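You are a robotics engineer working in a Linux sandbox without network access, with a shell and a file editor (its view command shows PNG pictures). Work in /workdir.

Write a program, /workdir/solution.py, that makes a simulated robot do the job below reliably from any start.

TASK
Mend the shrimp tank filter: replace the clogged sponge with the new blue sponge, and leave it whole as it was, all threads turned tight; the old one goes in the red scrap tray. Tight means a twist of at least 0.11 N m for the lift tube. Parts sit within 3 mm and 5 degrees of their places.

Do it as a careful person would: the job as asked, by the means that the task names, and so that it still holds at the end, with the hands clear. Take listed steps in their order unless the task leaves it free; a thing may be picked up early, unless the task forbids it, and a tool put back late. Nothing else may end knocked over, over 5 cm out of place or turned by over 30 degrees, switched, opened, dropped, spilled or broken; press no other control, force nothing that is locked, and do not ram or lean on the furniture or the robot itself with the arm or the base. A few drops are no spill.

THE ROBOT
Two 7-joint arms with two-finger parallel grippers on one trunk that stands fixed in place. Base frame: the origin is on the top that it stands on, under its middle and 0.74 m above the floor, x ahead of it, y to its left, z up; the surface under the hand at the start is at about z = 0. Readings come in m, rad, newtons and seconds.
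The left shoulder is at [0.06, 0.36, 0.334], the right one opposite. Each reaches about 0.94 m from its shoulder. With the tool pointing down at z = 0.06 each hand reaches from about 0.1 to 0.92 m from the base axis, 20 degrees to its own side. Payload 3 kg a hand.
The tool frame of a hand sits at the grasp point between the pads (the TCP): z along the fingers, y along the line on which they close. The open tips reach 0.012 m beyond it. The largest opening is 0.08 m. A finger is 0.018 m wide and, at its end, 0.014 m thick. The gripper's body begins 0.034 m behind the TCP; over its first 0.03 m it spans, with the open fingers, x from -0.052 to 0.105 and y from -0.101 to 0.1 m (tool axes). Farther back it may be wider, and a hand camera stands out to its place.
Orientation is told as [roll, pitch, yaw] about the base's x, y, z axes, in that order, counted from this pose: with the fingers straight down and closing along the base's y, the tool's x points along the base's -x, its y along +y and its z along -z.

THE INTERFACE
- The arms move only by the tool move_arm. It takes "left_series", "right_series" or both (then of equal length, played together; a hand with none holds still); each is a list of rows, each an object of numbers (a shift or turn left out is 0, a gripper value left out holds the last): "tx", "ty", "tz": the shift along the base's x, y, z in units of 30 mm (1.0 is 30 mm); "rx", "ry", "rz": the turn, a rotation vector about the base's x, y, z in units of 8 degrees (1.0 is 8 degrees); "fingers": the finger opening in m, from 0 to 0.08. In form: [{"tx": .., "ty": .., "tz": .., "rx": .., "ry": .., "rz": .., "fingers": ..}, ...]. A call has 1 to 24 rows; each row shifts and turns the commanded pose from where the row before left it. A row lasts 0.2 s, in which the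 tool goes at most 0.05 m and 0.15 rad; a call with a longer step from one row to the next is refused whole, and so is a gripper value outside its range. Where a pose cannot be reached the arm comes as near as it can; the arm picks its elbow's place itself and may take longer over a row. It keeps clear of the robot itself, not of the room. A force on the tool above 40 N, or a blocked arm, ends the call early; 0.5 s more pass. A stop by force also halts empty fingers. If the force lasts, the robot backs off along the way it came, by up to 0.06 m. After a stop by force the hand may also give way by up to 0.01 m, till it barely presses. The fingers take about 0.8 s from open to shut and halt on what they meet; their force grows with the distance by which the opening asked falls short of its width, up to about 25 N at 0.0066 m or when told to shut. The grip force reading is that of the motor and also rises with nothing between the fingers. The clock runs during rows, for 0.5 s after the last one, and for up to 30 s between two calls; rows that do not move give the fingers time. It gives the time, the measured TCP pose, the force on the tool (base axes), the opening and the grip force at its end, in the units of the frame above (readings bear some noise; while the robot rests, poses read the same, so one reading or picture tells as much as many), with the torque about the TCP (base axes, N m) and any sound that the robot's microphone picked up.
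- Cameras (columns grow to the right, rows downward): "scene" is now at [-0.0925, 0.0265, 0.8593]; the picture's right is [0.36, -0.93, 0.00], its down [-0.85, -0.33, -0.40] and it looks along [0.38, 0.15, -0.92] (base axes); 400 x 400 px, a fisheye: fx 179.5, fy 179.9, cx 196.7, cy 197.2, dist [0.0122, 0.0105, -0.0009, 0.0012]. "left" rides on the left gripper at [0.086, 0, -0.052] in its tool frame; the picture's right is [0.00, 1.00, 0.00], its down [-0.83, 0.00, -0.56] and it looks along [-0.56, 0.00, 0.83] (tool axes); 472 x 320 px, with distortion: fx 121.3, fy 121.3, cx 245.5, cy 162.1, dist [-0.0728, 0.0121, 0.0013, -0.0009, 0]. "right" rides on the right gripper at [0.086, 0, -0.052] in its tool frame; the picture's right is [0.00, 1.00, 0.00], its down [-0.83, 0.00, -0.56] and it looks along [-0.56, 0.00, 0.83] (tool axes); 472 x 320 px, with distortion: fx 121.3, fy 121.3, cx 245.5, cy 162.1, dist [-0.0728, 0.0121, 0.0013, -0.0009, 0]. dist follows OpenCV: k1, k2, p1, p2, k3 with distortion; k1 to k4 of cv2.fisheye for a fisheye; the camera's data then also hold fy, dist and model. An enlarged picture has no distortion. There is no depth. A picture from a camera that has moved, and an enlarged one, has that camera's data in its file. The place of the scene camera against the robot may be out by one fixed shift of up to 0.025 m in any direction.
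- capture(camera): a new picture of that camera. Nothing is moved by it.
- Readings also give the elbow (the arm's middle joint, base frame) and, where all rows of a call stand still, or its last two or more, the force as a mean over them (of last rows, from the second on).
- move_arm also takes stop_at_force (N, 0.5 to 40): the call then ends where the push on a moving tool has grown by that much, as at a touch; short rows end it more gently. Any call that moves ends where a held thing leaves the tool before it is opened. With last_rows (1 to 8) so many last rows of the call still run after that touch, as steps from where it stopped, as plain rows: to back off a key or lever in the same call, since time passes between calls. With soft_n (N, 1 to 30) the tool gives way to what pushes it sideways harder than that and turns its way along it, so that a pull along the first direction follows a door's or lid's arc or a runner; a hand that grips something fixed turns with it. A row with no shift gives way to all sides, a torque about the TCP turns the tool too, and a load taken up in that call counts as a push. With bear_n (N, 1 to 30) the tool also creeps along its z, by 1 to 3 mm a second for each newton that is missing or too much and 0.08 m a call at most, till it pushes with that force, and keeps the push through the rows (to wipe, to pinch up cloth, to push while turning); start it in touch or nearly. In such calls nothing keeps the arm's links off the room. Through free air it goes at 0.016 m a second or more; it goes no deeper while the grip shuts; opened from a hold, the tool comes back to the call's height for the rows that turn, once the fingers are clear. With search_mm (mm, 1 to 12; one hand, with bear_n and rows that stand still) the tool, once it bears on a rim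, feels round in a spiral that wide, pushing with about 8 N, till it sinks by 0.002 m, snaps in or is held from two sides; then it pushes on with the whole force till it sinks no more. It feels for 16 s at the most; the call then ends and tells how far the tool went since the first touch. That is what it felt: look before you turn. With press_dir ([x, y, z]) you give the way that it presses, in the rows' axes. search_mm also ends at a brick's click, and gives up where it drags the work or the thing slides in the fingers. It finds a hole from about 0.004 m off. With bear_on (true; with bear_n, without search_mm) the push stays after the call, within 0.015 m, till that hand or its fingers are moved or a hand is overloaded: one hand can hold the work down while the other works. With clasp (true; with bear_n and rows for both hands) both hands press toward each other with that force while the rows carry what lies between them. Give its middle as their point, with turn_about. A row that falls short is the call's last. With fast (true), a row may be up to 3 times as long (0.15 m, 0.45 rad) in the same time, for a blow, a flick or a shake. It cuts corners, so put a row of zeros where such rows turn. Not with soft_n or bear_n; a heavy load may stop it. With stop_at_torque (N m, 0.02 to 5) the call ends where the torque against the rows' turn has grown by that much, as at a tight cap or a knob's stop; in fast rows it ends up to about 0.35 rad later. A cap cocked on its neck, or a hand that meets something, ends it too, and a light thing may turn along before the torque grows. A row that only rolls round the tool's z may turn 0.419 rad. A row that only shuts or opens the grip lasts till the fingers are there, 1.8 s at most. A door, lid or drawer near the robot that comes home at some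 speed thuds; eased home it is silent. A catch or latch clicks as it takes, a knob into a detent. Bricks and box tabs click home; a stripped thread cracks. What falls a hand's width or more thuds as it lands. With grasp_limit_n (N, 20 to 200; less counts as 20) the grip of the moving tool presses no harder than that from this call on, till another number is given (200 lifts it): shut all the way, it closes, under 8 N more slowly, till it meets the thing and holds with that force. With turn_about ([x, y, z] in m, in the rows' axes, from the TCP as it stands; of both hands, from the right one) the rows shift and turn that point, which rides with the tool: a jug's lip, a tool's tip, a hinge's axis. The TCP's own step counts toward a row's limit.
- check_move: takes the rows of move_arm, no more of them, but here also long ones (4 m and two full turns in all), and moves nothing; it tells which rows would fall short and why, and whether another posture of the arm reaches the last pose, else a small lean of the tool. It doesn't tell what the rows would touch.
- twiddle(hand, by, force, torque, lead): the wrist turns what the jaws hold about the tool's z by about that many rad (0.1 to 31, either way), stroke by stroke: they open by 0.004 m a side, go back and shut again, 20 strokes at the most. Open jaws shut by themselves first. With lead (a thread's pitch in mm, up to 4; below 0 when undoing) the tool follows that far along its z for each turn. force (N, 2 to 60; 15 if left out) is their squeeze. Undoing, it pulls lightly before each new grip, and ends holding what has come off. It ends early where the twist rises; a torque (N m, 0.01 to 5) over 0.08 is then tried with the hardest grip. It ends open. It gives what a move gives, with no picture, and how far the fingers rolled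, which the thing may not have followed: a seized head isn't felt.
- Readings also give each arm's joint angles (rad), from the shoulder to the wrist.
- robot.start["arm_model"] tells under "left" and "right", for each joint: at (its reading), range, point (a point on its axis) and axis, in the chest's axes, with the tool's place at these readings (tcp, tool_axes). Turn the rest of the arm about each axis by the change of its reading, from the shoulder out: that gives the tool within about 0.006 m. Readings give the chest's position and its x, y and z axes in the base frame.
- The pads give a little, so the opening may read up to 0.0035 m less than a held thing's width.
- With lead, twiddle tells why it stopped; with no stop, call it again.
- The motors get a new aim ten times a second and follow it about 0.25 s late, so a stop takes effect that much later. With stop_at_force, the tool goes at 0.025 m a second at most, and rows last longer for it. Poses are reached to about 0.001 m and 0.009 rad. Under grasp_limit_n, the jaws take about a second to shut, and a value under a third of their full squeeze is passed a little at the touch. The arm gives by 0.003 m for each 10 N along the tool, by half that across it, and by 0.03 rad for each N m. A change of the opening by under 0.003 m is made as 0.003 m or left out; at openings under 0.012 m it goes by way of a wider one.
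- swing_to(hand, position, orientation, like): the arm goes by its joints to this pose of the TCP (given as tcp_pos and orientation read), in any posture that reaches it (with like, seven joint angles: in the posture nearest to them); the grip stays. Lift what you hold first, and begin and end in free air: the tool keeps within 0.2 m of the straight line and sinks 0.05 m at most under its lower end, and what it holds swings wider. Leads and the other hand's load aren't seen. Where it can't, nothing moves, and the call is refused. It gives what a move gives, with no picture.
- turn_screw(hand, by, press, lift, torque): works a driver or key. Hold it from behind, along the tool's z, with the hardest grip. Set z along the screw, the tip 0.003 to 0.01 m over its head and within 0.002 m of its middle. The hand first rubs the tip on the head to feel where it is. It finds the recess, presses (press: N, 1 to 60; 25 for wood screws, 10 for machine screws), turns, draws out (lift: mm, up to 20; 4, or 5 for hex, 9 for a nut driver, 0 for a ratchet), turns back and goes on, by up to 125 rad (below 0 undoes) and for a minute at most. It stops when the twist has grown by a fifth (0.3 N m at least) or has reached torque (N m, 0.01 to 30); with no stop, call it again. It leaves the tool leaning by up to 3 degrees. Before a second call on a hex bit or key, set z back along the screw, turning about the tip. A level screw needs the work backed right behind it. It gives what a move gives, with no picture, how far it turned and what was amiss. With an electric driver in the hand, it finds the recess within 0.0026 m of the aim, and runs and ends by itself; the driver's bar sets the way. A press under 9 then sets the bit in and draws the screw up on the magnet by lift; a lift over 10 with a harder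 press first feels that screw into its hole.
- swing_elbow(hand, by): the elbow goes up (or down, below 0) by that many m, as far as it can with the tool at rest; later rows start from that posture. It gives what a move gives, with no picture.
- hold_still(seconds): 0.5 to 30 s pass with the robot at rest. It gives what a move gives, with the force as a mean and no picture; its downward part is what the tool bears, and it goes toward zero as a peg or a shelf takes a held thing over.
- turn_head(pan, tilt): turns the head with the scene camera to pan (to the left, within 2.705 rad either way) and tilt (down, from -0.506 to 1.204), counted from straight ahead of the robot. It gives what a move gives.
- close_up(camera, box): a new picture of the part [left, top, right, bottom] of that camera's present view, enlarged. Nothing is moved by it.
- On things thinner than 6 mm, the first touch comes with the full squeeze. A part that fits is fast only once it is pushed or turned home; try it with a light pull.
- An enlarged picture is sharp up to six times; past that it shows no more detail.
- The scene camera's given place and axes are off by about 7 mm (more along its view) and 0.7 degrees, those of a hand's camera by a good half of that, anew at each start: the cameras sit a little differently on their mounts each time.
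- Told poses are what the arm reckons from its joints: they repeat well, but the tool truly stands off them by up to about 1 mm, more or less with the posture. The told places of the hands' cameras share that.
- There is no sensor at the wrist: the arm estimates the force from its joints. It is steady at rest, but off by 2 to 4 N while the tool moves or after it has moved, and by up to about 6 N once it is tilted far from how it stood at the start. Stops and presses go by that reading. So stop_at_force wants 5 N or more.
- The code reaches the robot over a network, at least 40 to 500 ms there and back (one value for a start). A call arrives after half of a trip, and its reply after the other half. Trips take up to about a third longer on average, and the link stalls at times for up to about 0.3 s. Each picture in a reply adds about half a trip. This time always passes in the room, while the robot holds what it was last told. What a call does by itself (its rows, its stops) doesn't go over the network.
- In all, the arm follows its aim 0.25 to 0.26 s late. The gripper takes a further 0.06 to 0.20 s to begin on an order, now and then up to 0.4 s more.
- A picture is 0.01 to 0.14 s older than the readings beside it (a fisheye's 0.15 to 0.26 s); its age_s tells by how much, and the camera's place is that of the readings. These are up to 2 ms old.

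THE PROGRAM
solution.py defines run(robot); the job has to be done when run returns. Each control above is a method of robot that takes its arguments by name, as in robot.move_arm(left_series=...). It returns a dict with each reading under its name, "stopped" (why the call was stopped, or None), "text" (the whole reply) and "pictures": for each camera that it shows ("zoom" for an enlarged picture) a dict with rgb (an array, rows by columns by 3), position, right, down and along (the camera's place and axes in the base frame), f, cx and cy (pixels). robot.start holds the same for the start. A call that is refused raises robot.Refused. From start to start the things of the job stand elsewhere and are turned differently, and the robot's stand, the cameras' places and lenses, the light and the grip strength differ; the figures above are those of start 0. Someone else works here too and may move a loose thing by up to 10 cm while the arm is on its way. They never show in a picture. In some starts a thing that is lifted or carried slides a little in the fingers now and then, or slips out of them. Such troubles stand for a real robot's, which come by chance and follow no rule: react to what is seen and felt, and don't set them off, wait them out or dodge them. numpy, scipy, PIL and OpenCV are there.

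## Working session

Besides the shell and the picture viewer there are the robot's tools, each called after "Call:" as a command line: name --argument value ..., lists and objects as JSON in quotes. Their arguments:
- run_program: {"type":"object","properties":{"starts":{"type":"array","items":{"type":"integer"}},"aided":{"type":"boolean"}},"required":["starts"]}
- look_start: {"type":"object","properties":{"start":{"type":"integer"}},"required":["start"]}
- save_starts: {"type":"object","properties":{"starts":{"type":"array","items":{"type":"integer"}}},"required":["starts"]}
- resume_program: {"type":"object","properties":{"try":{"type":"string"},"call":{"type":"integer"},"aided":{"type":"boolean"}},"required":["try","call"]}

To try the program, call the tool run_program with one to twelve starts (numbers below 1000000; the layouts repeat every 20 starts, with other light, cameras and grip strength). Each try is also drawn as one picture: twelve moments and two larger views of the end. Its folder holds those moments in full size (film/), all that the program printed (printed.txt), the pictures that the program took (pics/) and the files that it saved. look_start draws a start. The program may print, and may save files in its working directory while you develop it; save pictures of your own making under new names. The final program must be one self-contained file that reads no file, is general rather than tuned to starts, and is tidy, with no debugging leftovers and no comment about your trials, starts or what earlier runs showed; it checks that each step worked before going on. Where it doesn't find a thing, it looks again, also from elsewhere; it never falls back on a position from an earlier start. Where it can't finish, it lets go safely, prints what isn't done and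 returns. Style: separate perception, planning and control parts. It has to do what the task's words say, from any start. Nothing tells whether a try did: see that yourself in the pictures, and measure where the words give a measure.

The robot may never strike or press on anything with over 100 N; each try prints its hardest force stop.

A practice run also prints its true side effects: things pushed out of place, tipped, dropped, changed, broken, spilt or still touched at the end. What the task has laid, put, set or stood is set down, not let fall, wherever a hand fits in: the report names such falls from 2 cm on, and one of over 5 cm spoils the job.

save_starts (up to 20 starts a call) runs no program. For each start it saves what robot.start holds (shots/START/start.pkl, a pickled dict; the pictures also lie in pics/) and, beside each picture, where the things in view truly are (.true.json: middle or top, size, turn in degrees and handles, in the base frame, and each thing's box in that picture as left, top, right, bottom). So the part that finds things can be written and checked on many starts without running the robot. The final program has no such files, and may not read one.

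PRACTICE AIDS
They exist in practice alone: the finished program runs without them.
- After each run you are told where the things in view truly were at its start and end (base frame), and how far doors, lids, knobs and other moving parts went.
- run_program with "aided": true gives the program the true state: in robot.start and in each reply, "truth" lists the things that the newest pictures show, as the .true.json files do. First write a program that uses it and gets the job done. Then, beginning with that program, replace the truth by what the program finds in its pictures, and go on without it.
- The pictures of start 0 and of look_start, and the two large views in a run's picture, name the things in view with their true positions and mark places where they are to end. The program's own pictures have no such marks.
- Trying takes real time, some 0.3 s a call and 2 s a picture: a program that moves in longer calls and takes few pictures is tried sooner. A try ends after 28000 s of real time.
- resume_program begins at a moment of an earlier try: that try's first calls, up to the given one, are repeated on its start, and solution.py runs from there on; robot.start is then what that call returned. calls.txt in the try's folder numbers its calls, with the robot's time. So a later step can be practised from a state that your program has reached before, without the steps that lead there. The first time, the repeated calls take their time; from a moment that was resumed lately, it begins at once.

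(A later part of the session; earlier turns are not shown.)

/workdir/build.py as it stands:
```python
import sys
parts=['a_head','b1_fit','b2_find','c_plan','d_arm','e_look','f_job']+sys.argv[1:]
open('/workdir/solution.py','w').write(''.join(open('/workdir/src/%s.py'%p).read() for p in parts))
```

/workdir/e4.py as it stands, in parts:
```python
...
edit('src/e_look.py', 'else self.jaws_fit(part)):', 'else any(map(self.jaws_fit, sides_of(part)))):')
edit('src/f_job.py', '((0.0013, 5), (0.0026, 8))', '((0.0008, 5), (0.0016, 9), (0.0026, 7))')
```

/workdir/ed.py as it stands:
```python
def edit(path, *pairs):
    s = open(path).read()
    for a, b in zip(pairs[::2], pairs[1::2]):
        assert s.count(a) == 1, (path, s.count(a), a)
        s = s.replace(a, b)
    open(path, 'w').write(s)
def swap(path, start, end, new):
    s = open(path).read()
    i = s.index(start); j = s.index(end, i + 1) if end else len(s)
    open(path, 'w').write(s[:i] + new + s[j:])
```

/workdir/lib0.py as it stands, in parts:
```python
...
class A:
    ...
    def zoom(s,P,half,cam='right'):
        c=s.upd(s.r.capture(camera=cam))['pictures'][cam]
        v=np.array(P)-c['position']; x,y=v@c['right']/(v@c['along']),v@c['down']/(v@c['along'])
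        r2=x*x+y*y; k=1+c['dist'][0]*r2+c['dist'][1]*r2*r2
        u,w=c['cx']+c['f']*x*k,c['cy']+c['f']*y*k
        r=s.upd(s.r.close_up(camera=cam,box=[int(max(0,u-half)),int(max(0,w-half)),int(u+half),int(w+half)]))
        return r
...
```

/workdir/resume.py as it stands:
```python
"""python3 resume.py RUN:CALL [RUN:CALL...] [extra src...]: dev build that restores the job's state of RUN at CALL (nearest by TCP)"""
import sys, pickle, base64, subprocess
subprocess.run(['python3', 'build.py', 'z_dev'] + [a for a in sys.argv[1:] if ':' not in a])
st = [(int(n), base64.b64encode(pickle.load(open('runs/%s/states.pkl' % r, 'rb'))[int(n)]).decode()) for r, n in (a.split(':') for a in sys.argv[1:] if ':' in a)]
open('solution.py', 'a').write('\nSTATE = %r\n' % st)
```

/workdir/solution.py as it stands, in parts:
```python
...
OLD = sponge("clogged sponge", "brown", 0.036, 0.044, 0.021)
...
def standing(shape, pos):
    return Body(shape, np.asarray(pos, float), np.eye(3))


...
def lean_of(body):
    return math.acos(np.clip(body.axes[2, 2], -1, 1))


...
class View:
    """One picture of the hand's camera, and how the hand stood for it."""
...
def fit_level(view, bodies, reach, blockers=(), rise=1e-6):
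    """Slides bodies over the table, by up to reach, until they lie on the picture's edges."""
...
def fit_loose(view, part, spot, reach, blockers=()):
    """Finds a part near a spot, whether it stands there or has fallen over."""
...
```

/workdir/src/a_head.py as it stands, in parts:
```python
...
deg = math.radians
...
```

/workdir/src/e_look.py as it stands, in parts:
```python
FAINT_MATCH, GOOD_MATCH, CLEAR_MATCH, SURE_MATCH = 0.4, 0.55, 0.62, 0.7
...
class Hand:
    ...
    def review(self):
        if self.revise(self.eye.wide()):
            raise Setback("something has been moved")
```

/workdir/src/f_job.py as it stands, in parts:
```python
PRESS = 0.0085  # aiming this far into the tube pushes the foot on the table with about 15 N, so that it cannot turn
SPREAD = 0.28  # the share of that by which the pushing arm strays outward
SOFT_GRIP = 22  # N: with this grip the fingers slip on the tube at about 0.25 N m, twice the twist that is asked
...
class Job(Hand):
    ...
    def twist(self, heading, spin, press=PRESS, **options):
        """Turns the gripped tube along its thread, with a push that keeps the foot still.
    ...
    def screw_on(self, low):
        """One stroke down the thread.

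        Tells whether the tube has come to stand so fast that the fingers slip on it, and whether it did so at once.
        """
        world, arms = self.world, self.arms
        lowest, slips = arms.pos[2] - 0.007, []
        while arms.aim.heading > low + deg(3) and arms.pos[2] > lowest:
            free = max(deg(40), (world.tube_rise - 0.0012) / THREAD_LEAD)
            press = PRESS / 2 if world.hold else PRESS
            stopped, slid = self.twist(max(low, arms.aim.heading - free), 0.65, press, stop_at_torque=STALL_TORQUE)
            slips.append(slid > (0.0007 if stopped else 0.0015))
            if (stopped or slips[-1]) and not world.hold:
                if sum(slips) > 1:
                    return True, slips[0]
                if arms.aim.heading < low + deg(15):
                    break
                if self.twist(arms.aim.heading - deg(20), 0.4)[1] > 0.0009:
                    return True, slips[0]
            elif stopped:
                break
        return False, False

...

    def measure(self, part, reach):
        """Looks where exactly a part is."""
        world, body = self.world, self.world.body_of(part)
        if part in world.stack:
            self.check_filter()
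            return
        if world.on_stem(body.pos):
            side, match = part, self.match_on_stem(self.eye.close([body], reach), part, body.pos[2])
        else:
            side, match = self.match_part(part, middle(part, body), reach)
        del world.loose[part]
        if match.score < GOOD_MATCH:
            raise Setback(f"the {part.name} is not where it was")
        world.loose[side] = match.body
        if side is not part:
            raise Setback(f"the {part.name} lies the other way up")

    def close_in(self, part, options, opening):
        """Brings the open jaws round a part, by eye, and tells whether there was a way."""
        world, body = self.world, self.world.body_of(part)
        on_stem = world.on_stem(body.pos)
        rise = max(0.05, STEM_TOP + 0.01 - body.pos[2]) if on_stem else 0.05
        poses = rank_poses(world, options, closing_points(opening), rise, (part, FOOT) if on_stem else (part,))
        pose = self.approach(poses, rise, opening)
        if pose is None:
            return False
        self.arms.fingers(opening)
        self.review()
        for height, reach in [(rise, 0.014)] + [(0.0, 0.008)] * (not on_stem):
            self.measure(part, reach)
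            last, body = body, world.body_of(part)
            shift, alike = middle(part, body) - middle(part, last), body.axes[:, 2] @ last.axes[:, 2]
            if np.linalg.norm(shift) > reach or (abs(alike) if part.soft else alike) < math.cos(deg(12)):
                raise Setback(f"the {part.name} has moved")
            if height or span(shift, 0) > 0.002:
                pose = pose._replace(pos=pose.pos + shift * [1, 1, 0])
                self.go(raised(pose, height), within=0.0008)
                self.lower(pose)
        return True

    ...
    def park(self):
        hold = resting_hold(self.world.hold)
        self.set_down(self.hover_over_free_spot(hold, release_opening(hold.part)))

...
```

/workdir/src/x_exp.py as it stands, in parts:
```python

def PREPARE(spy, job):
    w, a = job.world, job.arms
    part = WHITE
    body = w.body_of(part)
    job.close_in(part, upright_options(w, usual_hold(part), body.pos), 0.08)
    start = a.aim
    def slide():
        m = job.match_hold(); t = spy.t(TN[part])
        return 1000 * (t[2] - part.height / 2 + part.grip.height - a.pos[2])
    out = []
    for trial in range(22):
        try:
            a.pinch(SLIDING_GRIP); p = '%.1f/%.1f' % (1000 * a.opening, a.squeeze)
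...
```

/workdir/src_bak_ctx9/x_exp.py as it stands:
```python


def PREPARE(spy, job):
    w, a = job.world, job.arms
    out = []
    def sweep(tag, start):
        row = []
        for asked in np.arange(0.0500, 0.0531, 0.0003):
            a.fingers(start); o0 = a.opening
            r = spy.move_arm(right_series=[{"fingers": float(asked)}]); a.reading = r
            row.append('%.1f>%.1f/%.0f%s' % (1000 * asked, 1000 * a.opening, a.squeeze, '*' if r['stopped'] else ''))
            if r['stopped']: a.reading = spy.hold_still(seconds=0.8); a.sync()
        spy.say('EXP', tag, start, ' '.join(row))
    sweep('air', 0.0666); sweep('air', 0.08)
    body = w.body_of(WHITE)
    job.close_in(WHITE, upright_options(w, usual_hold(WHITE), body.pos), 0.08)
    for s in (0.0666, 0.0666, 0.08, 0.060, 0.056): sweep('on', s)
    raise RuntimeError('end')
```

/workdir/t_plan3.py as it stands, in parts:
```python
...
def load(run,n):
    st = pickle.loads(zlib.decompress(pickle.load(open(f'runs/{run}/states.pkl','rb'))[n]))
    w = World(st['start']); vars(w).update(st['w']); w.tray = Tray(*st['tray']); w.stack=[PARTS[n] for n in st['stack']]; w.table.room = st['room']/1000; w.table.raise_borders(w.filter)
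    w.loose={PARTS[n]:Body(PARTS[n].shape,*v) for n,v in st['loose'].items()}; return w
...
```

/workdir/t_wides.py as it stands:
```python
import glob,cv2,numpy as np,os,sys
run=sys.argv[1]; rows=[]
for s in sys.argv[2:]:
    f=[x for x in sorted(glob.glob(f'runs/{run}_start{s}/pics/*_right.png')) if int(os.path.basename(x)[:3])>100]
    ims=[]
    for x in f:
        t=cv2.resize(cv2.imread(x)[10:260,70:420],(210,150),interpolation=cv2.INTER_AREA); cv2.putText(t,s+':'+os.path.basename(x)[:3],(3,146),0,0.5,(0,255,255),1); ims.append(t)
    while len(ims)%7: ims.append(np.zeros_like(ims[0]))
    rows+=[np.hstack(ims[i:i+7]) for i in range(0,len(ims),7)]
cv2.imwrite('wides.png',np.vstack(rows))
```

Call:
run_program --starts '[89,90,91,92,93,94,95,97,98,99]'

```text
start 89: the program ran to its end; ended at 521 s after 483 calls; force stops 0; side effects: none; picture: runs/049_start89/film.png
truly, at the start (base frame, m): sponge filter foot middle [0.262, 0.288, 0.068], turned -70.0 degrees; filter stone basket middle [0.262, 0.288, 0.032], turned -70.0 degrees; blue sponge middle [0.344, 0.126, 0.018], turned 167.0 degrees; white sponge middle [0.262, 0.288, 0.093], turned -70.0 degrees; filter top plate middle [0.262, 0.288, 0.114], turned -70.0 degrees; lift tube middle [0.262, 0.288, 0.157], turned -70.0 degrees; clogged sponge middle [0.262, 0.288, 0.062], turned -70.0 degrees; filter scrap top [0.374, -0.089, 0.004], turned 54.0 degrees; sponge filter leaflet middle [0.437, 0.411, 0.133], turned -50.0 degrees; red scrap tray middle [0.374, -0.089, 0.015], turned 54.0 degrees
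truly, at the end (base frame, m): sponge filter foot middle [0.261, 0.282, 0.068], turned -69.0 degrees; filter stone basket middle [0.261, 0.281, 0.032], turned -69.0 degrees; blue sponge middle [0.262, 0.282, 0.062], turned 178.0 degrees; white sponge middle [0.262, 0.283, 0.093], turned -64.0 degrees; filter top plate middle [0.261, 0.282, 0.114], turned -69.0 degrees; lift tube middle [0.261, 0.282, 0.157], turned -52.0 degrees; clogged sponge middle [0.38, -0.097, 0.022], turned -64.0 degrees; filter scrap top [0.372, -0.088, 0.004], turned 54.0 degrees; sponge filter leaflet middle [0.437, 0.411, 0.133], turned -50.0 degrees; red scrap tray middle [0.372, -0.088, 0.015], turned 54.0 degrees
The filter is mended and the clogged sponge is in the scrap tray.

start 90: the program ran to its end; ended at 550 s after 508 calls; force stops 0; side effects: none; picture: runs/049_start90/film.png
truly, at the start (base frame, m): sponge filter foot middle [0.291, 0.142, 0.068], turned -5.0 degrees; filter stone basket middle [0.291, 0.142, 0.032], turned -5.0 degrees; blue sponge middle [0.441, 0.052, 0.018], turned 44.0 degrees; white sponge middle [0.291, 0.142, 0.093], turned -5.0 degrees; filter top plate middle [0.291, 0.142, 0.114], turned -5.0 degrees; lift tube middle [0.291, 0.142, 0.157], turned -5.0 degrees; clogged sponge middle [0.291, 0.142, 0.062], turned -5.0 degrees; filter scrap top [0.422, -0.125, 0.004], turned -73.0 degrees; sponge filter leaflet middle [0.409, 0.404, 0.133], turned -55.0 degrees; red scrap tray middle [0.422, -0.125, 0.015], turned -73.0 degrees
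truly, at the end (base frame, m): sponge filter foot middle [0.287, 0.14, 0.068], turned -4.0 degrees; filter stone basket middle [0.287, 0.14, 0.032], turned -5.0 degrees; blue sponge middle [0.286, 0.14, 0.062], turned -7.0 degrees; white sponge middle [0.287, 0.14, 0.093], turned -10.0 degrees; filter top plate middle [0.287, 0.14, 0.114], turned -100.0 degrees; lift tube middle [0.287, 0.14, 0.157], turned -75.0 degrees; clogged sponge middle [0.412, -0.103, 0.022], turned -40.0 degrees; filter scrap top [0.421, -0.125, 0.004], turned -73.0 degrees; sponge filter leaflet middle [0.409, 0.404, 0.133], turned -55.0 degrees; red scrap tray middle [0.421, -0.125, 0.015], turned -73.0 degrees
Setback: the top plate is not where it was.
The filter is mended and the clogged sponge is in the scrap tray.

start 91: the program ran to its end; ended at 613 s after 516 calls; force stops 0; side effects: none; picture: runs/049_start91/film.png
truly, at the start (base frame, m): sponge filter foot middle [0.251, 0.334, 0.068], turned -82.0 degrees; filter stone basket middle [0.251, 0.334, 0.032], turned -82.0 degrees; blue sponge middle [0.413, 0.115, 0.018], turned -44.0 degrees; white sponge middle [0.251, 0.334, 0.093], turned -82.0 degrees; filter top plate middle [0.251, 0.334, 0.114], turned -82.0 degrees; lift tube middle [0.251, 0.334, 0.157], turned -82.0 degrees; clogged sponge middle [0.251, 0.334, 0.062], turned -82.0 degrees; filter scrap top [0.392, -0.063, 0.004], turned 8.0 degrees; sponge filter leaflet middle [0.466, 0.429, 0.133], turned -49.0 degrees; red scrap tray middle [0.392, -0.063, 0.015], turned 8.0 degrees
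truly, at the end (base frame, m): sponge filter foot middle [0.25, 0.327, 0.068], turned -85.0 degrees; filter stone basket middle [0.25, 0.326, 0.032], turned -85.0 degrees; blue sponge middle [0.25, 0.327, 0.062], turned -18.0 degrees; white sponge middle [0.25, 0.327, 0.093], turned -73.0 degrees; filter top plate middle [0.25, 0.326, 0.114], turned -86.0 degrees; lift tube middle [0.25, 0.327, 0.157], turned -152.0 degrees; clogged sponge middle [0.391, -0.063, 0.022], turned -124.0 degrees; filter scrap top [0.392, -0.063, 0.004], turned 8.0 degrees; red scrap tray middle [0.392, -0.063, 0.015], turned 8.0 degrees; sponge filter leaflet middle [0.466, 0.429, 0.133], turned -49.0 degrees
Setback: the clogged sponge clings to the stem.
The filter is mended and the clogged sponge is in the scrap tray.

start 92: the program ran to its end; ended at 409 s after 390 calls; force stops 0; side effects: none; picture: runs/049_start92/film.png
truly, at the start (base frame, m): sponge filter foot middle [0.339, 0.285, 0.068], turned -52.0 degrees; filter stone basket middle [0.339, 0.285, 0.032], turned -52.0 degrees; blue sponge middle [0.33, 0.056, 0.018], turned -66.0 degrees; white sponge middle [0.339, 0.285, 0.093], turned -52.0 degrees; filter top plate middle [0.339, 0.285, 0.114], turned -52.0 degrees; lift tube middle [0.339, 0.285, 0.157], turned -52.0 degrees; clogged sponge middle [0.339, 0.285, 0.062], turned -52.0 degrees; filter scrap top [0.556, 0.073, 0.004], turned -36.0 degrees; red scrap tray middle [0.556, 0.073, 0.015], turned -36.0 degrees; sponge filter leaflet middle [0.526, 0.391, 0.133], turned -46.0 degrees
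truly, at the end (base frame, m): sponge filter foot middle [0.338, 0.284, 0.068], turned -52.0 degrees; filter stone basket middle [0.338, 0.283, 0.032], turned -52.0 degrees; blue sponge middle [0.33, 0.056, 0.018], turned -66.0 degrees; white sponge middle [0.429, -0.015, 0.013], turned -88.0 degrees; filter top plate middle [0.43, 0.15, 0.008], turned -45.0 degrees; lift tube middle [0.22, 0.165, 0.035], turned -178.0 degrees; clogged sponge middle [0.23, -0.014, 0.018], turned -78.0 degrees; filter scrap top [0.556, 0.073, 0.004], turned -36.0 degrees; red scrap tray middle [0.556, 0.073, 0.015], turned -36.0 degrees
Setback: the clogged sponge is not where it was.
Setback: the clogged sponge is not where it was.
Setback: the clogged sponge is not where it was.
Setback: the clogged sponge is not where it was.
Setback: the clogged sponge is not where it was.
Setback: the clogged sponge is not where it was.
Setback: the clogged sponge is not where it was.
Setback: the clogged sponge is not where it was.
Setback: the clogged sponge is not where it was.
Not done: the clogged sponge is not in the scrap tray; the blue sponge is not in its place; the white sponge is not in its place; the top plate is not in its place; the lift tube is not in its place; the lift tube is not tightened over the new sponge.

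start 93: the program ran to its end; ended at 553 s after 500 calls; force stops 0; side effects: none; picture: runs/049_start93/film.png
truly, at the start (base frame, m): sponge filter foot middle [0.125, 0.144, 0.068], turned -25.0 degrees; filter stone basket middle [0.125, 0.144, 0.032], turned -25.0 degrees; blue sponge middle [0.179, -0.027, 0.018], turned -87.0 degrees; white sponge middle [0.125, 0.144, 0.093], turned -25.0 degrees; filter top plate middle [0.125, 0.144, 0.114], turned -25.0 degrees; lift tube middle [0.125, 0.144, 0.157], turned -25.0 degrees; clogged sponge middle [0.125, 0.144, 0.062], turned -25.0 degrees; filter scrap top [0.41, 0.026, 0.004], turned 141.0 degrees; sponge filter leaflet middle [0.404, 0.312, 0.133], turned -46.0 degrees; red scrap tray middle [0.41, 0.026, 0.015], turned 141.0 degrees
truly, at the end (base frame, m): sponge filter foot middle [0.123, 0.135, 0.068], turned -25.0 degrees; filter stone basket middle [0.123, 0.135, 0.032], turned -25.0 degrees; blue sponge middle [0.124, 0.135, 0.062], turned -82.0 degrees; white sponge middle [0.124, 0.135, 0.093], turned -15.0 degrees; filter top plate middle [0.124, 0.135, 0.114], turned -15.0 degrees; lift tube middle [0.123, 0.135, 0.157], turned -95.0 degrees; clogged sponge middle [0.393, 0.04, 0.022], turned -31.0 degrees; filter scrap top [0.41, 0.026, 0.004], turned 141.0 degrees; sponge filter leaflet middle [0.404, 0.312, 0.133], turned -46.0 degrees; red scrap tray middle [0.41, 0.026, 0.015], turned 141.0 degrees
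Setback: the clogged sponge has slipped from the hand.
The filter is mended and the clogged sponge is in the scrap tray.

start 94: the program ran to its end; ended at 729 s after 515 calls; force stops 0; side effects: none; picture: runs/049_start94/film.png
truly, at the start (base frame, m): sponge filter foot middle [0.145, 0.167, 0.068], turned -63.0 degrees; filter stone basket middle [0.145, 0.167, 0.032], turned -63.0 degrees; blue sponge middle [0.398, 0.133, 0.018], turned -95.0 degrees; white sponge middle [0.145, 0.167, 0.093], turned -63.0 degrees; filter top plate middle [0.145, 0.167, 0.114], turned -63.0 degrees; lift tube middle [0.145, 0.167, 0.157], turned -63.0 degrees; clogged sponge middle [0.145, 0.167, 0.062], turned -63.0 degrees; filter scrap top [0.438, -0.059, 0.004], turned -48.0 degrees; sponge filter leaflet middle [0.434, 0.411, 0.133], turned -44.0 degrees; red scrap tray middle [0.438, -0.059, 0.015], turned -48.0 degrees
truly, at the end (base frame, m): sponge filter foot middle [0.142, 0.162, 0.068], turned -64.0 degrees; filter stone basket middle [0.142, 0.162, 0.032], turned -64.0 degrees; blue sponge middle [0.142, 0.162, 0.062], turned -84.0 degrees; white sponge middle [0.142, 0.163, 0.093], turned 30.0 degrees; filter top plate middle [0.142, 0.162, 0.114], turned -60.0 degrees; lift tube middle [0.142, 0.162, 0.157], turned -27.0 degrees; clogged sponge middle [0.422, -0.043, 0.022], turned -83.0 degrees; filter scrap top [0.438, -0.059, 0.004], turned -48.0 degrees; red scrap tray middle [0.438, -0.059, 0.015], turned -48.0 degrees; sponge filter leaflet middle [0.434, 0.411, 0.133], turned -44.0 degrees
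The filter is mended and the clogged sponge is in the scrap tray.

start 95: the program ran to its end; ended at 652 s after 635 calls; force stops 0; side effects: none; picture: runs/049_start95/film.png
truly, at the start (base frame, m): sponge filter foot middle [0.371, 0.3, 0.068], turned -90.0 degrees; filter stone basket middle [0.371, 0.3, 0.032], turned -90.0 degrees; blue sponge middle [0.233, 0.159, 0.018], turned 28.0 degrees; white sponge middle [0.371, 0.3, 0.093], turned -90.0 degrees; filter top plate middle [0.371, 0.3, 0.114], turned -90.0 degrees; lift tube middle [0.371, 0.3, 0.157], turned -90.0 degrees; clogged sponge middle [0.371, 0.3, 0.062], turned -90.0 degrees; filter scrap top [0.516, 0.166, 0.004], turned -26.0 degrees; sponge filter leaflet middle [0.475, 0.505, 0.133], turned -46.0 degrees; red scrap tray middle [0.516, 0.166, 0.015], turned -26.0 degrees
truly, at the end (base frame, m): sponge filter foot middle [0.366, 0.281, 0.068], turned 30.0 degrees; filter stone basket middle [0.366, 0.281, 0.032], turned 28.0 degrees; blue sponge middle [0.367, 0.281, 0.062], turned -111.0 degrees; white sponge middle [0.366, 0.281, 0.093], turned 20.0 degrees; filter top plate middle [0.366, 0.281, 0.114], turned 44.0 degrees; lift tube middle [0.366, 0.281, 0.157], turned -30.0 degrees; clogged sponge middle [0.531, 0.157, 0.022], turned 36.0 degrees; filter scrap top [0.516, 0.166, 0.004], turned -26.0 degrees; red scrap tray middle [0.516, 0.166, 0.015], turned -26.0 degrees
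Setback: the lift tube has slipped from the hand.
Setback: the top plate has slipped from the hand.
Setback: the white sponge clings to the stem.
Setback: the filter is not where it was.
The filter is mended and the clogged sponge is in the scrap tray.

start 97: the program ran to its end; ended at 574 s after 506 calls; force stops 0; side effects: none; picture: runs/049_start97/film.png
truly, at the start (base frame, m): sponge filter foot middle [0.272, 0.189, 0.068], turned 13.0 degrees; filter stone basket middle [0.272, 0.189, 0.032], turned 13.0 degrees; blue sponge middle [0.327, -0.006, 0.018], turned 128.0 degrees; white sponge middle [0.272, 0.189, 0.093], turned 13.0 degrees; filter top plate middle [0.272, 0.189, 0.114], turned 13.0 degrees; lift tube middle [0.272, 0.189, 0.157], turned 13.0 degrees; clogged sponge middle [0.272, 0.189, 0.062], turned 13.0 degrees; filter scrap top [0.541, 0.192, 0.004], turned 40.0 degrees; sponge filter leaflet middle [0.393, 0.463, 0.133], turned -44.0 degrees; red scrap tray middle [0.541, 0.192, 0.015], turned 40.0 degrees
truly, at the end (base frame, m): sponge filter foot middle [0.271, 0.182, 0.068], turned 8.0 degrees; filter stone basket middle [0.271, 0.182, 0.032], turned 8.0 degrees; blue sponge middle [0.272, 0.182, 0.062], turned 147.0 degrees; white sponge middle [0.272, 0.182, 0.093], turned -14.0 degrees; filter top plate middle [0.272, 0.182, 0.114], turned 8.0 degrees; lift tube middle [0.271, 0.182, 0.157], turned -67.0 degrees; clogged sponge middle [0.547, 0.183, 0.022], turned -25.0 degrees; filter scrap top [0.541, 0.192, 0.004], turned 40.0 degrees; red scrap tray middle [0.541, 0.192, 0.015], turned 40.0 degrees; sponge filter leaflet middle [0.393, 0.463, 0.133], turned -44.0 degrees
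The filter is mended and the clogged sponge is in the scrap tray.

start 98: the program ran to its end; ended at 680 s after 588 calls; force stops 0; side effects: none; picture: runs/049_start98/film.png
truly, at the start (base frame, m): sponge filter foot middle [0.228, 0.222, 0.068], turned -20.0 degrees; filter stone basket middle [0.228, 0.222, 0.032], turned -20.0 degrees; blue sponge middle [0.419, 0.076, 0.018], turned 13.0 degrees; filter top plate middle [0.228, 0.222, 0.114], turned -20.0 degrees; lift tube middle [0.228, 0.222, 0.157], turned -20.0 degrees; clogged sponge middle [0.228, 0.222, 0.062], turned -20.0 degrees; filter scrap top [0.452, -0.106, 0.004], turned -30.0 degrees; sponge filter leaflet middle [0.476, 0.36, 0.133], turned -41.0 degrees; red scrap tray middle [0.452, -0.106, 0.015], turned -30.0 degrees
truly, at the end (base frame, m): sponge filter foot middle [0.229, 0.217, 0.068], turned -15.0 degrees; filter stone basket middle [0.229, 0.216, 0.032], turned -7.0 degrees; blue sponge middle [0.229, 0.216, 0.062], turned 165.0 degrees; white sponge middle [0.23, 0.216, 0.093], turned 25.0 degrees; filter top plate middle [0.23, 0.217, 0.114], turned -37.0 degrees; lift tube middle [0.229, 0.217, 0.157], turned -88.0 degrees; clogged sponge middle [0.45, -0.107, 0.022], turned 96.0 degrees; filter scrap top [0.452, -0.106, 0.004], turned -30.0 degrees; sponge filter leaflet middle [0.476, 0.36, 0.133], turned -41.0 degrees; red scrap tray middle [0.452, -0.106, 0.015], turned -30.0 degrees
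Setback: something has been moved.
The filter is mended and the clogged sponge is in the scrap tray.

start 99: the program ran to its end; ended at 652 s after 577 calls; force stops 0; side effects: none; picture: runs/049_start99/film.png
truly, at the start (base frame, m): sponge filter foot middle [0.199, 0.239, 0.068], turned -56.0 degrees; filter stone basket middle [0.199, 0.239, 0.032], turned -56.0 degrees; blue sponge middle [0.273, 0.007, 0.018], turned 40.0 degrees; white sponge middle [0.199, 0.239, 0.093], turned -56.0 degrees; filter top plate middle [0.199, 0.239, 0.114], turned -56.0 degrees; lift tube middle [0.199, 0.239, 0.157], turned -56.0 degrees; clogged sponge middle [0.199, 0.239, 0.062], turned -56.0 degrees; filter scrap top [0.467, 0.011, 0.004], turned 38.0 degrees; red scrap tray middle [0.467, 0.011, 0.015], turned 38.0 degrees; sponge filter leaflet middle [0.36, 0.368, 0.133], turned -46.0 degrees
truly, at the end (base frame, m): sponge filter foot middle [0.205, 0.235, 0.068], turned -62.0 degrees; filter stone basket middle [0.205, 0.235, 0.032], turned -62.0 degrees; blue sponge middle [0.204, 0.236, 0.062], turned -28.0 degrees; white sponge middle [0.205, 0.236, 0.093], turned -84.0 degrees; filter top plate middle [0.205, 0.235, 0.114], turned -31.0 degrees; lift tube middle [0.205, 0.235, 0.157], turned 33.0 degrees; clogged sponge middle [0.464, 0.011, 0.022], turned -82.0 degrees; filter scrap top [0.467, 0.011, 0.004], turned 38.0 degrees; sponge filter leaflet middle [0.36, 0.368, 0.133], turned -46.0 degrees; red scrap tray middle [0.467, 0.011, 0.015], turned 38.0 degrees
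The filter is mended and the clogged sponge is in the scrap tray.
```

```bash
cd /workdir && cp solution.py solution_049.py
cat > t_pics.py <<'E'
import glob,cv2,numpy as np,os,sys
run,a,b=sys.argv[1],int(sys.argv[2]),int(sys.argv[3]); per=int(sys.argv[4]) if len(sys.argv)>4 else 6
w=1260//per; h=int(w*320/472); ims=[]
for x in sorted(glob.glob(f'runs/{run}/pics/*.png')):
    n=int(os.path.basename(x).split('_')[0])
    if a<=n<=b:
        t=cv2.resize(cv2.imread(x),(w,h),interpolation=cv2.INTER_AREA); cv2.putText(t,str(n),(3,14),0,0.5,(0,0,255),1); ims.append(t)
while len(ims)%per: ims.append(np.zeros_like(ims[0]))
cv2.imwrite('wides.png',np.vstack([np.hstack(ims[i:i+per]) for i in range(0,len(ims),per)])); print(len(ims))
E
python3 t_pics.py 049_start92 225 300 5
```

```text
20
```

View /workdir/wides.png

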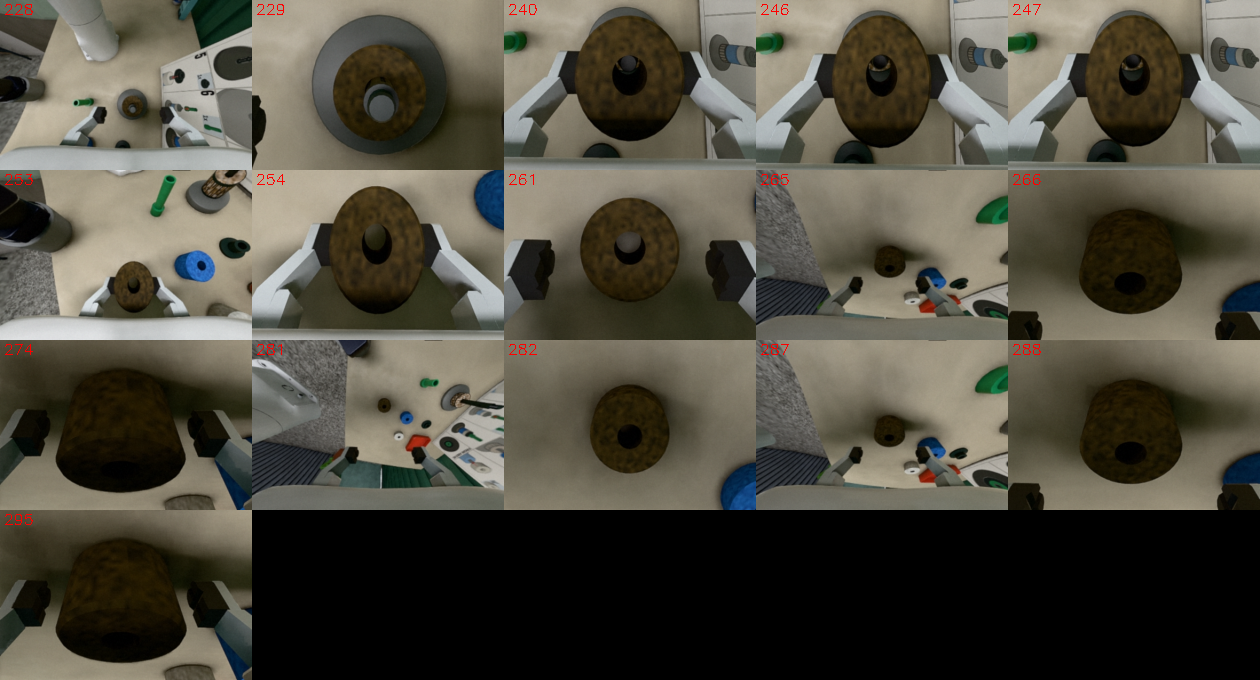

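```bash
cd /workdir && cat > t_92.py <<'E'
import json,cv2,numpy as np,sys
from solution import *
d='runs/049_start92/pics/'
def pic(n):
    c=json.load(open(d+n+'.json')); c={k:(np.array(v) if isinstance(v,list) else v) for k,v in c.items()}; c['rgb']=cv2.imread(d+n+'.png')[...,::-1]; return c
ax=lambda c:np.column_stack([c[k] for k in('right','down','along')])
cam=np.column_stack([[0,1,0],[-0.83,0,-0.56],[-0.56,0,0.83]])/np.array([1,1.00125,1.00125])
for wide,zooms in (('265',('266','274')),('287',('288','293'))):
    w=pic(wide+'_right'); F=ax(w)@cam.T
    for z in zooms:
        c=pic(z+'_zoom'); tp=c['position']-F@[0.086,0,-0.052]
        v=View(c,tp,F,0.08,np.zeros(6))
        up=fit_level(v,[standing(OLD.shape,[0.23,-0.014,0])],0.008,rise=0.003)
        m=fit_loose(v,OLD,np.array([0.23,-0.014,0]),0.008)
        print(z,np.round(tp,3),'free-z %.2f'%up.score,np.round(up.body.pos,4),'loose %.2f'%m.score,np.round(m.body.pos,4),round(math.degrees(lean_of(m.body))))
E
python3 t_92.py; grep -n "close_up\|capture" runs/049_start95/calls.txt | wc -l; python3 t_wides.py 049 95
```

```text
266 [ 0.228 -0.015  0.071] free-z 0.79 [ 0.2268 -0.0087  0.0047] loose 0.80 [ 0.2268 -0.0086  0.0047] 1
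274 [ 0.229 -0.014  0.022] free-z 0.23 [ 0.2367 -0.0196  0.0003] loose 0.33 [ 0.234  -0.0169  0.0086] 16
288 [ 0.229 -0.014  0.072] free-z 0.79 [ 0.2272 -0.0088  0.0048] loose 0.81 [ 0.2271 -0.0088  0.0049] 1
131Traceback (most recent call last):
  File "/workdir/t_92.py", line 11, in <module>
    c=pic(z+'_zoom'); tp=c['position']-F@[0.086,0,-0.052]
  File "/workdir/t_92.py", line 5, in pic
    c=json.load(open(d+n+'.json')); c={k:(np.array(v) if isinstance(v,list) else v) for k,v in c.items()}; c['rgb']=cv2.imread(d+n+'.png')[...,::-1]; return c
                ~~~~^^^^^^^^^^^^^
FileNotFoundError: [Errno 2] No such file or directory: 'runs/049_start92/pics/293_zoom.json'
```

View /workdir/wides.png

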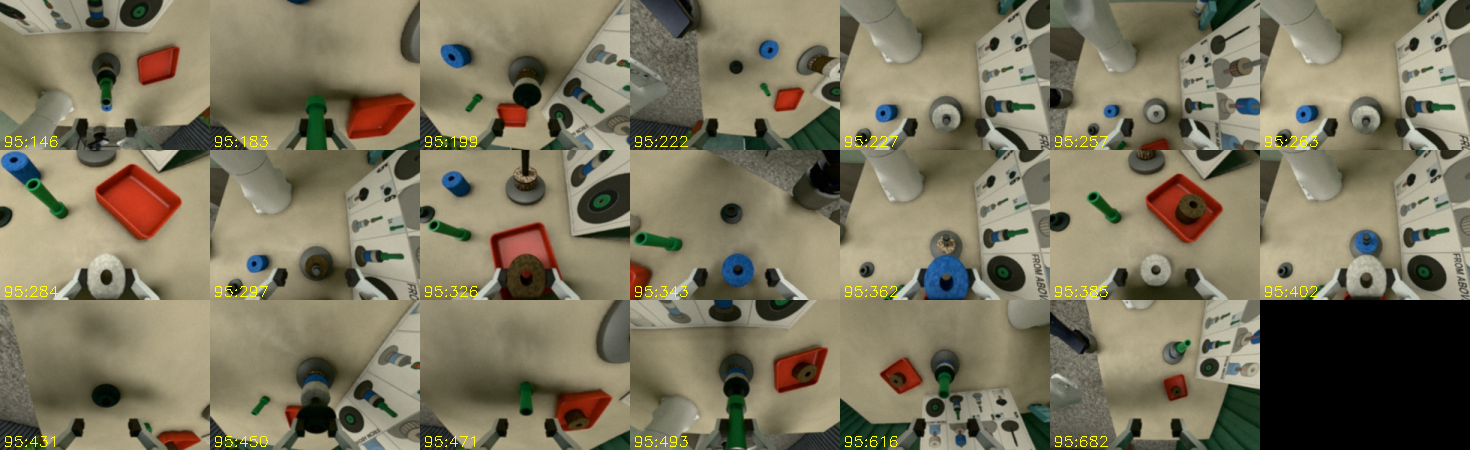

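```bash
cd /workdir && python3 t_pics.py 049_start95 494 683 8 && python3 - <<'E'
import glob,json,os,numpy as np,math
for x in sorted(glob.glob('runs/049_start95/pics/*zoom.json')):
    n=int(os.path.basename(x)[:3])
    if n>500:
        c=json.load(open(x)); r=np.array(c['right']); h=math.atan2(r[0],-r[1]); p=np.array(c['position'])-0.086*np.array([math.cos(h),math.sin(h),0])
        print(n,'h%d'%(math.degrees(h)%360),np.round(p*1000).astype(int),end='; ')
E
```

```text
24
511 h164 [372 299 228]; 514 h44 [371 300 230]; 521 h164 [370 299 226]; 525 h44 [370 300 228]; 532 h164 [370 299 224]; 535 h44 [371 300 225]; 548 h164 [370 299 223]; 551 h45 [371 301 223]; 578 h164 [369 300 219]; 581 h44 [368 300 222]; 609 h217 [374 292 212]; 617 h217 [374 293 302]; 648 h44 [369 286 275]; 653 h44 [368 285 222]; 664 h20 [368 283 219]; 667 h44 [368 284 222]; 675 h19 [367 282 219]; 683 h134 [412 108 433]; 
```

View /workdir/wides.png

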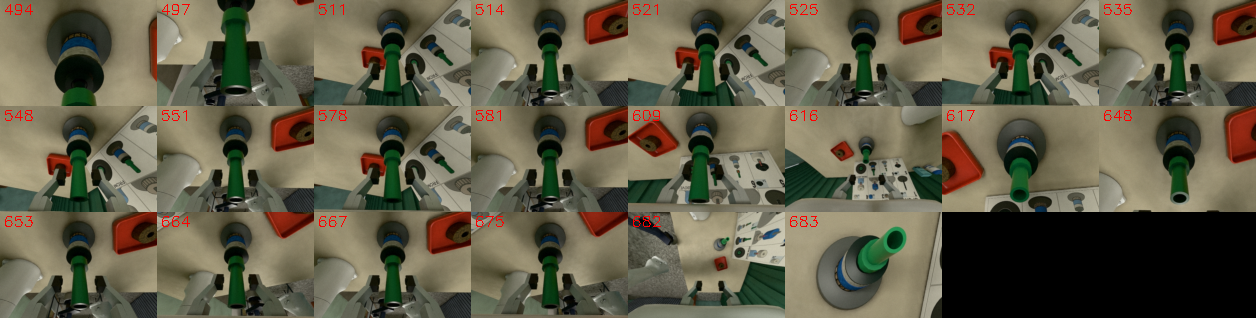

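```bash
cd /workdir && python3 - <<'E'
from ed import edit
edit('src/f_job.py',
'''    def measure(self, part, reach):
        """Looks where exactly a part is."""
''','''    def measure(self, part, reach, shaded=False):
        """Looks where exactly a part is. In the hand's shadow it may be enough to see that its place is not bare."""
''',
'''        del world.loose[part]
        if match.score < GOOD_MATCH:
''','''        if shaded and match.score < GOOD_MATCH:
            self.review()
            return
        del world.loose[part]
        if match.score < GOOD_MATCH:
''',
'''            self.measure(part, reach)
            last, body''','''            self.measure(part, reach, shaded=not height)
            last, body''')
E
python3 build.py z_dev
```

```text
(no output)
```

Call:
run_program --starts '[92,95]' --aided true

```text
start 92: the program ran to its end; ended at 566 s after 480 calls; force stops 0; side effects: none; picture: runs/050_start92/film.png
truly, at the start (base frame, m): sponge filter foot middle [0.339, 0.285, 0.068], turned -52.0 degrees; filter stone basket middle [0.339, 0.285, 0.032], turned -52.0 degrees; blue sponge middle [0.33, 0.056, 0.018], turned -66.0 degrees; white sponge middle [0.339, 0.285, 0.093], turned -52.0 degrees; filter top plate middle [0.339, 0.285, 0.114], turned -52.0 degrees; lift tube middle [0.339, 0.285, 0.157], turned -52.0 degrees; clogged sponge middle [0.339, 0.285, 0.062], turned -52.0 degrees; filter scrap top [0.556, 0.073, 0.004], turned -36.0 degrees; red scrap tray middle [0.556, 0.073, 0.015], turned -36.0 degrees; sponge filter leaflet middle [0.526, 0.391, 0.133], turned -46.0 degrees
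truly, at the end (base frame, m): sponge filter foot middle [0.337, 0.281, 0.068], turned -52.0 degrees; filter stone basket middle [0.338, 0.281, 0.032], turned -52.0 degrees; blue sponge middle [0.338, 0.281, 0.062], turned -32.0 degrees; white sponge middle [0.338, 0.281, 0.093], turned -55.0 degrees; filter top plate middle [0.338, 0.281, 0.114], turned -32.0 degrees; lift tube middle [0.337, 0.281, 0.157], turned -125.0 degrees; clogged sponge middle [0.538, 0.086, 0.022], turned -79.0 degrees; filter scrap top [0.556, 0.073, 0.004], turned -36.0 degrees; red scrap tray middle [0.556, 0.073, 0.015], turned -36.0 degrees; sponge filter leaflet middle [0.526, 0.391, 0.133], turned -46.0 degrees
undone [] |

start 95: the program ran to its end; ended at 608 s after 564 calls; force stops 0; side effects: none; picture: runs/050_start95/film.png
truly, at the start (base frame, m): sponge filter foot middle [0.371, 0.3, 0.068], turned -90.0 degrees; filter stone basket middle [0.371, 0.3, 0.032], turned -90.0 degrees; blue sponge middle [0.233, 0.159, 0.018], turned 28.0 degrees; white sponge middle [0.371, 0.3, 0.093], turned -90.0 degrees; filter top plate middle [0.371, 0.3, 0.114], turned -90.0 degrees; lift tube middle [0.371, 0.3, 0.157], turned -90.0 degrees; clogged sponge middle [0.371, 0.3, 0.062], turned -90.0 degrees; filter scrap top [0.516, 0.166, 0.004], turned -26.0 degrees; sponge filter leaflet middle [0.475, 0.505, 0.133], turned -46.0 degrees; red scrap tray middle [0.516, 0.166, 0.015], turned -26.0 degrees
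truly, at the end (base frame, m): sponge filter foot middle [0.38, 0.29, 0.068], turned -109.0 degrees; filter stone basket middle [0.38, 0.29, 0.032], turned -109.0 degrees; blue sponge middle [0.38, 0.29, 0.062], turned -121.0 degrees; white sponge middle [0.38, 0.29, 0.093], turned -121.0 degrees; filter top plate middle [0.38, 0.29, 0.114], turned -121.0 degrees; lift tube middle [0.38, 0.29, 0.157], turned -54.0 degrees; clogged sponge middle [0.534, 0.155, 0.022], turned -89.0 degrees; filter scrap top [0.516, 0.166, 0.004], turned -26.0 degrees; red scrap tray middle [0.516, 0.166, 0.015], turned -26.0 degrees
undone [] |
```

```bash
cd /workdir && python3 build.py; awk '/== scrap/{p=1} /== take blue/{p=0} p' runs/050_start92/trace.txt | grep -v 'STOP\|JAW' | cut -c1-120 | head -32; echo; awk '/== mount lift/{p=1} p' runs/050_start95/trace.txt | grep 'twist\|check_filter\|screw_on\|measure_tube\|!!' | sed 's/\[\[.*\] y/y/' | cut -c1-100 | tail -36
```

```text
 217  243.8 == scrap clogged sponge
 221  251.5  approach rel 70 tilt 45 at [538.6  83.3  33.3]
 223  251.5   fit_held 0.87 lean 4.3 
 223  251.5  check_hold clogged sponge d[-0.5  0.  -3.1] tilt 45.3 op 0.0449 f3.1 err [ 0.6 -0.7 -0.2] tilt 0/4
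 230  260.6  match_part clogged sponge score 0.85 err [-0.5 -0.4 -0. ] tilt 0/0

 490  525.8    check_filter ferr [-0.5  0.5] y-90
 490  525.8   measure_tube rise 0.0013 y153 t0]
 493  529.8    twist True slid 0.0 head 385 z 0.1709 F 0.2 T -0.03
 496  533.1    twist False slid 0.2 head 365 z 0.1705 F 0.0 T -0.12
 499  536.6    twist False slid 0.2 head 325 z 0.1700 F 0.6 T -0.09
 502  540.1    twist False slid -0.1 head 285 z 0.1698 F -0.3 T -0.3
 505  543.5    twist False slid 0.1 head 245 z 0.1694 F 2.0 T -0.26
 507  546.5    twist True slid 0.1 head 214 z 0.1690 F 0.6 T -0.03
 510  550.5    twist False slid 0.5 head 194 z 0.1683 F 1.2 T -0.2
 512  552.4    twist True slid 0.7 head 191 z 0.1676 F 0.3 T 0.0
 515  555.7    twist False slid -0.1 head 171 z 0.1675 F 0.1 T -0.2
 517  557.6    twist True slid 0.5 head 167 z 0.1670 F 1.4 T -0.11
 517  557.6   screw_on (False, False)
 519  559.5    check_filter ferr [-0.5  0.1] y-95
 519  559.5   measure_tube rise 0.0002 y-40 t0]
 522  563.5    check_filter ferr [-0.3  0.2] y-95
 522  563.5   measure_tube rise 0.0003 y-40 t0]
 526  567.7    twist True slid 1.1 head 393 z 0.1693 F -0.2 T -0.17
 529  571.1    twist False slid 0.5 head 373 z 0.1686 F -0.4 T -0.23
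 531  574.2    twist True slid 1.3 head 342 z 0.1670 F -1.0 T 0.02
 531  574.2   screw_on (True, np.True_)
 533  575.2    check_filter ferr [-1.2  0.4] y-96
 533  575.2   measure_tube rise 0.0003 y-38 t0]
 536  577.4    check_filter ferr [-0.6  0.4] y-96
 536  577.4   measure_tube rise 0.0004 y-38 t0]
 540  581.6    twist True slid 0.9 head 392 z 0.1696 F 0.0 T -0.17
 543  585.0    twist False slid 0.6 head 372 z 0.1688 F 0.6 T -0.2
 545  586.9    twist True slid 0.4 head 370 z 0.1684 F 0.8 T -0.17
 548  590.1    twist False slid -0.2 head 350 z 0.1684 F 0.7 T -0.15
 550  592.4    twist True slid 0.6 head 336 z 0.1677 F -0.5 T -0.22
 553  595.6    twist False slid 0.7 head 316 z 0.1668 F -0.3 T -0.2
 555  597.6    twist True slid 1.0 head 312 z 0.1658 F 0.4 T -0.11
 555  597.6   screw_on (True, np.True_)
 557  598.7    check_filter ferr [-0.7  0.2] y-109
 557  598.7   measure_tube rise 0.0005 y-54 t0]
 564  607.4  check_filter ferr [-0.7 -0.2] y-109
```

```bash
cd /workdir && python3 - <<'E'
from ed import edit
edit('src/f_job.py',
'''SPREAD = 0.28 ''','''SEAT_PRESS = 0.012  # the same near the seat, where the twist is greatest: about 20 N
SPREAD = 0.28 ''',
'''            press = PRESS / 2 if world.hold else PRESS
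''','''            press = PRESS / 2 if world.hold else PRESS if world.tube_rise > 0.002 else SEAT_PRESS
''',
'''                if self.twist(arms.aim.heading - deg(20), 0.4)[1] > 0.0009:''',
'''                if self.twist(arms.aim.heading - deg(20), 0.4, press)[1] > 0.0009:''')
open('/workdir/src/x_exp.py','w').write('''

def PREPARE(spy, job):
    job.park()
''')
E
grep '== mount lift' runs/050_start95/trace.txt; python3 resume.py 050_start92:217 x_exp
```

```text
 423  425.9 == mount lift tube
```

Call:
resume_program --try "050_start92" --call 217 --aided true

```text
start 92: the program ran to its end; ended at 581 s after 277 calls; force stops 0; side effects: none; picture: runs/051_start92/film.png
truly, at the start (base frame, m): sponge filter foot middle [0.339, 0.285, 0.068], turned -52.0 degrees; filter stone basket middle [0.339, 0.285, 0.032], turned -52.0 degrees; blue sponge middle [0.33, 0.056, 0.018], turned -66.0 degrees; white sponge middle [0.339, 0.285, 0.093], turned -52.0 degrees; filter top plate middle [0.339, 0.285, 0.114], turned -52.0 degrees; lift tube middle [0.339, 0.285, 0.157], turned -52.0 degrees; clogged sponge middle [0.339, 0.285, 0.062], turned -52.0 degrees; filter scrap top [0.556, 0.073, 0.004], turned -36.0 degrees; red scrap tray middle [0.556, 0.073, 0.015], turned -36.0 degrees; sponge filter leaflet middle [0.526, 0.391, 0.133], turned -46.0 degrees
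truly, at the end (base frame, m): sponge filter foot middle [0.336, 0.282, 0.068], turned -52.0 degrees; filter stone basket middle [0.336, 0.282, 0.032], turned -52.0 degrees; blue sponge middle [0.335, 0.283, 0.062], turned -31.0 degrees; white sponge middle [0.335, 0.282, 0.093], turned -54.0 degrees; filter top plate middle [0.335, 0.282, 0.114], turned -33.0 degrees; lift tube middle [0.336, 0.282, 0.157], turned -5.0 degrees; clogged sponge middle [0.553, 0.073, 0.022], turned -40.0 degrees; filter scrap top [0.556, 0.073, 0.004], turned -36.0 degrees; red scrap tray middle [0.556, 0.073, 0.015], turned -36.0 degrees; sponge filter leaflet middle [0.526, 0.391, 0.133], turned -46.0 degrees
undone [] |
```

```bash
cd /workdir && python3 build.py; awk '/== take blue/{exit} 1' runs/051_start92/trace.txt | grep -v 'STOP\|JAW' | sed 's/ sponge//' | cut -c1-110 | head -24; echo; awk '/== mount lift/{p=1} p' runs/051_start92/trace.txt | grep 'twist\|check_filter\|screw_on\|measure_tube\|!!' | sed 's/\[\[.*\] y/y/; s/ferr .*\]//' | cut -c13-80 | tail -22
```

```text
 222  253.2   approach rel 50 tilt 45 at [231.  -17.3  24.3]
 224  253.2    fit_held 0.88 lean 4.3 
 224  253.2   check_hold clogged d[-0.6  0.  -3.1] tilt 45.3 op 0.0449 f3.1 err [ 0.1 -0.7 -0.4] tilt 0/4
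 231  261.7   match_part clogged score 0.94 err [ 0.  -0.5 -0. ] tilt 0/0
 231  261.7 == take clogged 
 233  265.1  approach rel 90 tilt 0 at [230.  -15.5  21. ]
 236  266.3  match_part clogged score 0.80 err [-0.  -0.5 -0. ] tilt 0/0
 240  271.1  match_part clogged score 0.54 err [-0.7 -0.2 -0. ] tilt 0/0
 244  274.4   fit_held 0.54 lean 0.6 
 244  274.4   fit_held 0.48 lean 15.9 {'wide': True}
 244  274.4  check_hold clogged d[11.6  0.   6.3] tilt -0.0 op 0.0464 f3.3 err [ 0.3 -0.   0. ] tilt 0/0
 246  275.7   fit_held 0.52 lean 0.6 
 246  275.7   fit_held 0.49 lean 35.1 {'wide': True}
 246  275.7  check_hold clogged d[11.6  0.   6.3] tilt -0.0 op 0.0464 f3.2 err [ 0.2 -0.  -0.3] tilt 0/0
 246  275.7 == scrap clogged
 250  282.9  approach rel 150 tilt 0 at [553.8  73.8  24.7]
 252  282.9   fit_held 0.51 lean 0.8 
 252  282.9   fit_held 0.49 lean 15.9 {'wide': True}
 252  282.9  check_hold clogged d[11.6  0.   6.3] tilt -0.0 op 0.0464 f3.0 err [ 0.  -0.4 -0.2] tilt 0/0
 259  292.3  match_part clogged score 0.78 err [ 0.1  0.3 -0. ] tilt 0/0

  screw_on (False, False)
   check_filter  y-53
  measure_tube rise 0.0014 y-174 t0]
   check_filter  y-53
  measure_tube rise 0.0015 y-174 t0]
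   twist False slid 0.3 head 366 z 0.1698 F -1.0 T 0.04
   twist False slid 0.2 head 326 z 0.1693 F -0.5 T 0.05
   twist False slid 0.1 head 286 z 0.1689 F -1.3 T 0.04
   twist False slid 0.4 head 246 z 0.1682 F 0.6 T -0.06
   twist True slid 1.7 head 208 z 0.1662 F 0.7 T 0.09
   twist False slid 2.2 head 188 z 0.1638 F -0.4 T 0.02
  screw_on (True, np.False_)
   check_filter  y-52
  measure_tube rise 0.0004 y-4 t0]
   check_filter  y-52
  measure_tube rise 0.0001 y-4 t0]
   twist True slid 3.0 head 388 z 0.1665 F 1.8 T 0.04
   twist False slid 2.3 head 368 z 0.1640 F 0.4 T 0.08
  screw_on (True, np.True_)
   check_filter  y-52
  measure_tube rise 0.0003 y-5 t0]
 check_filter  y-52
```

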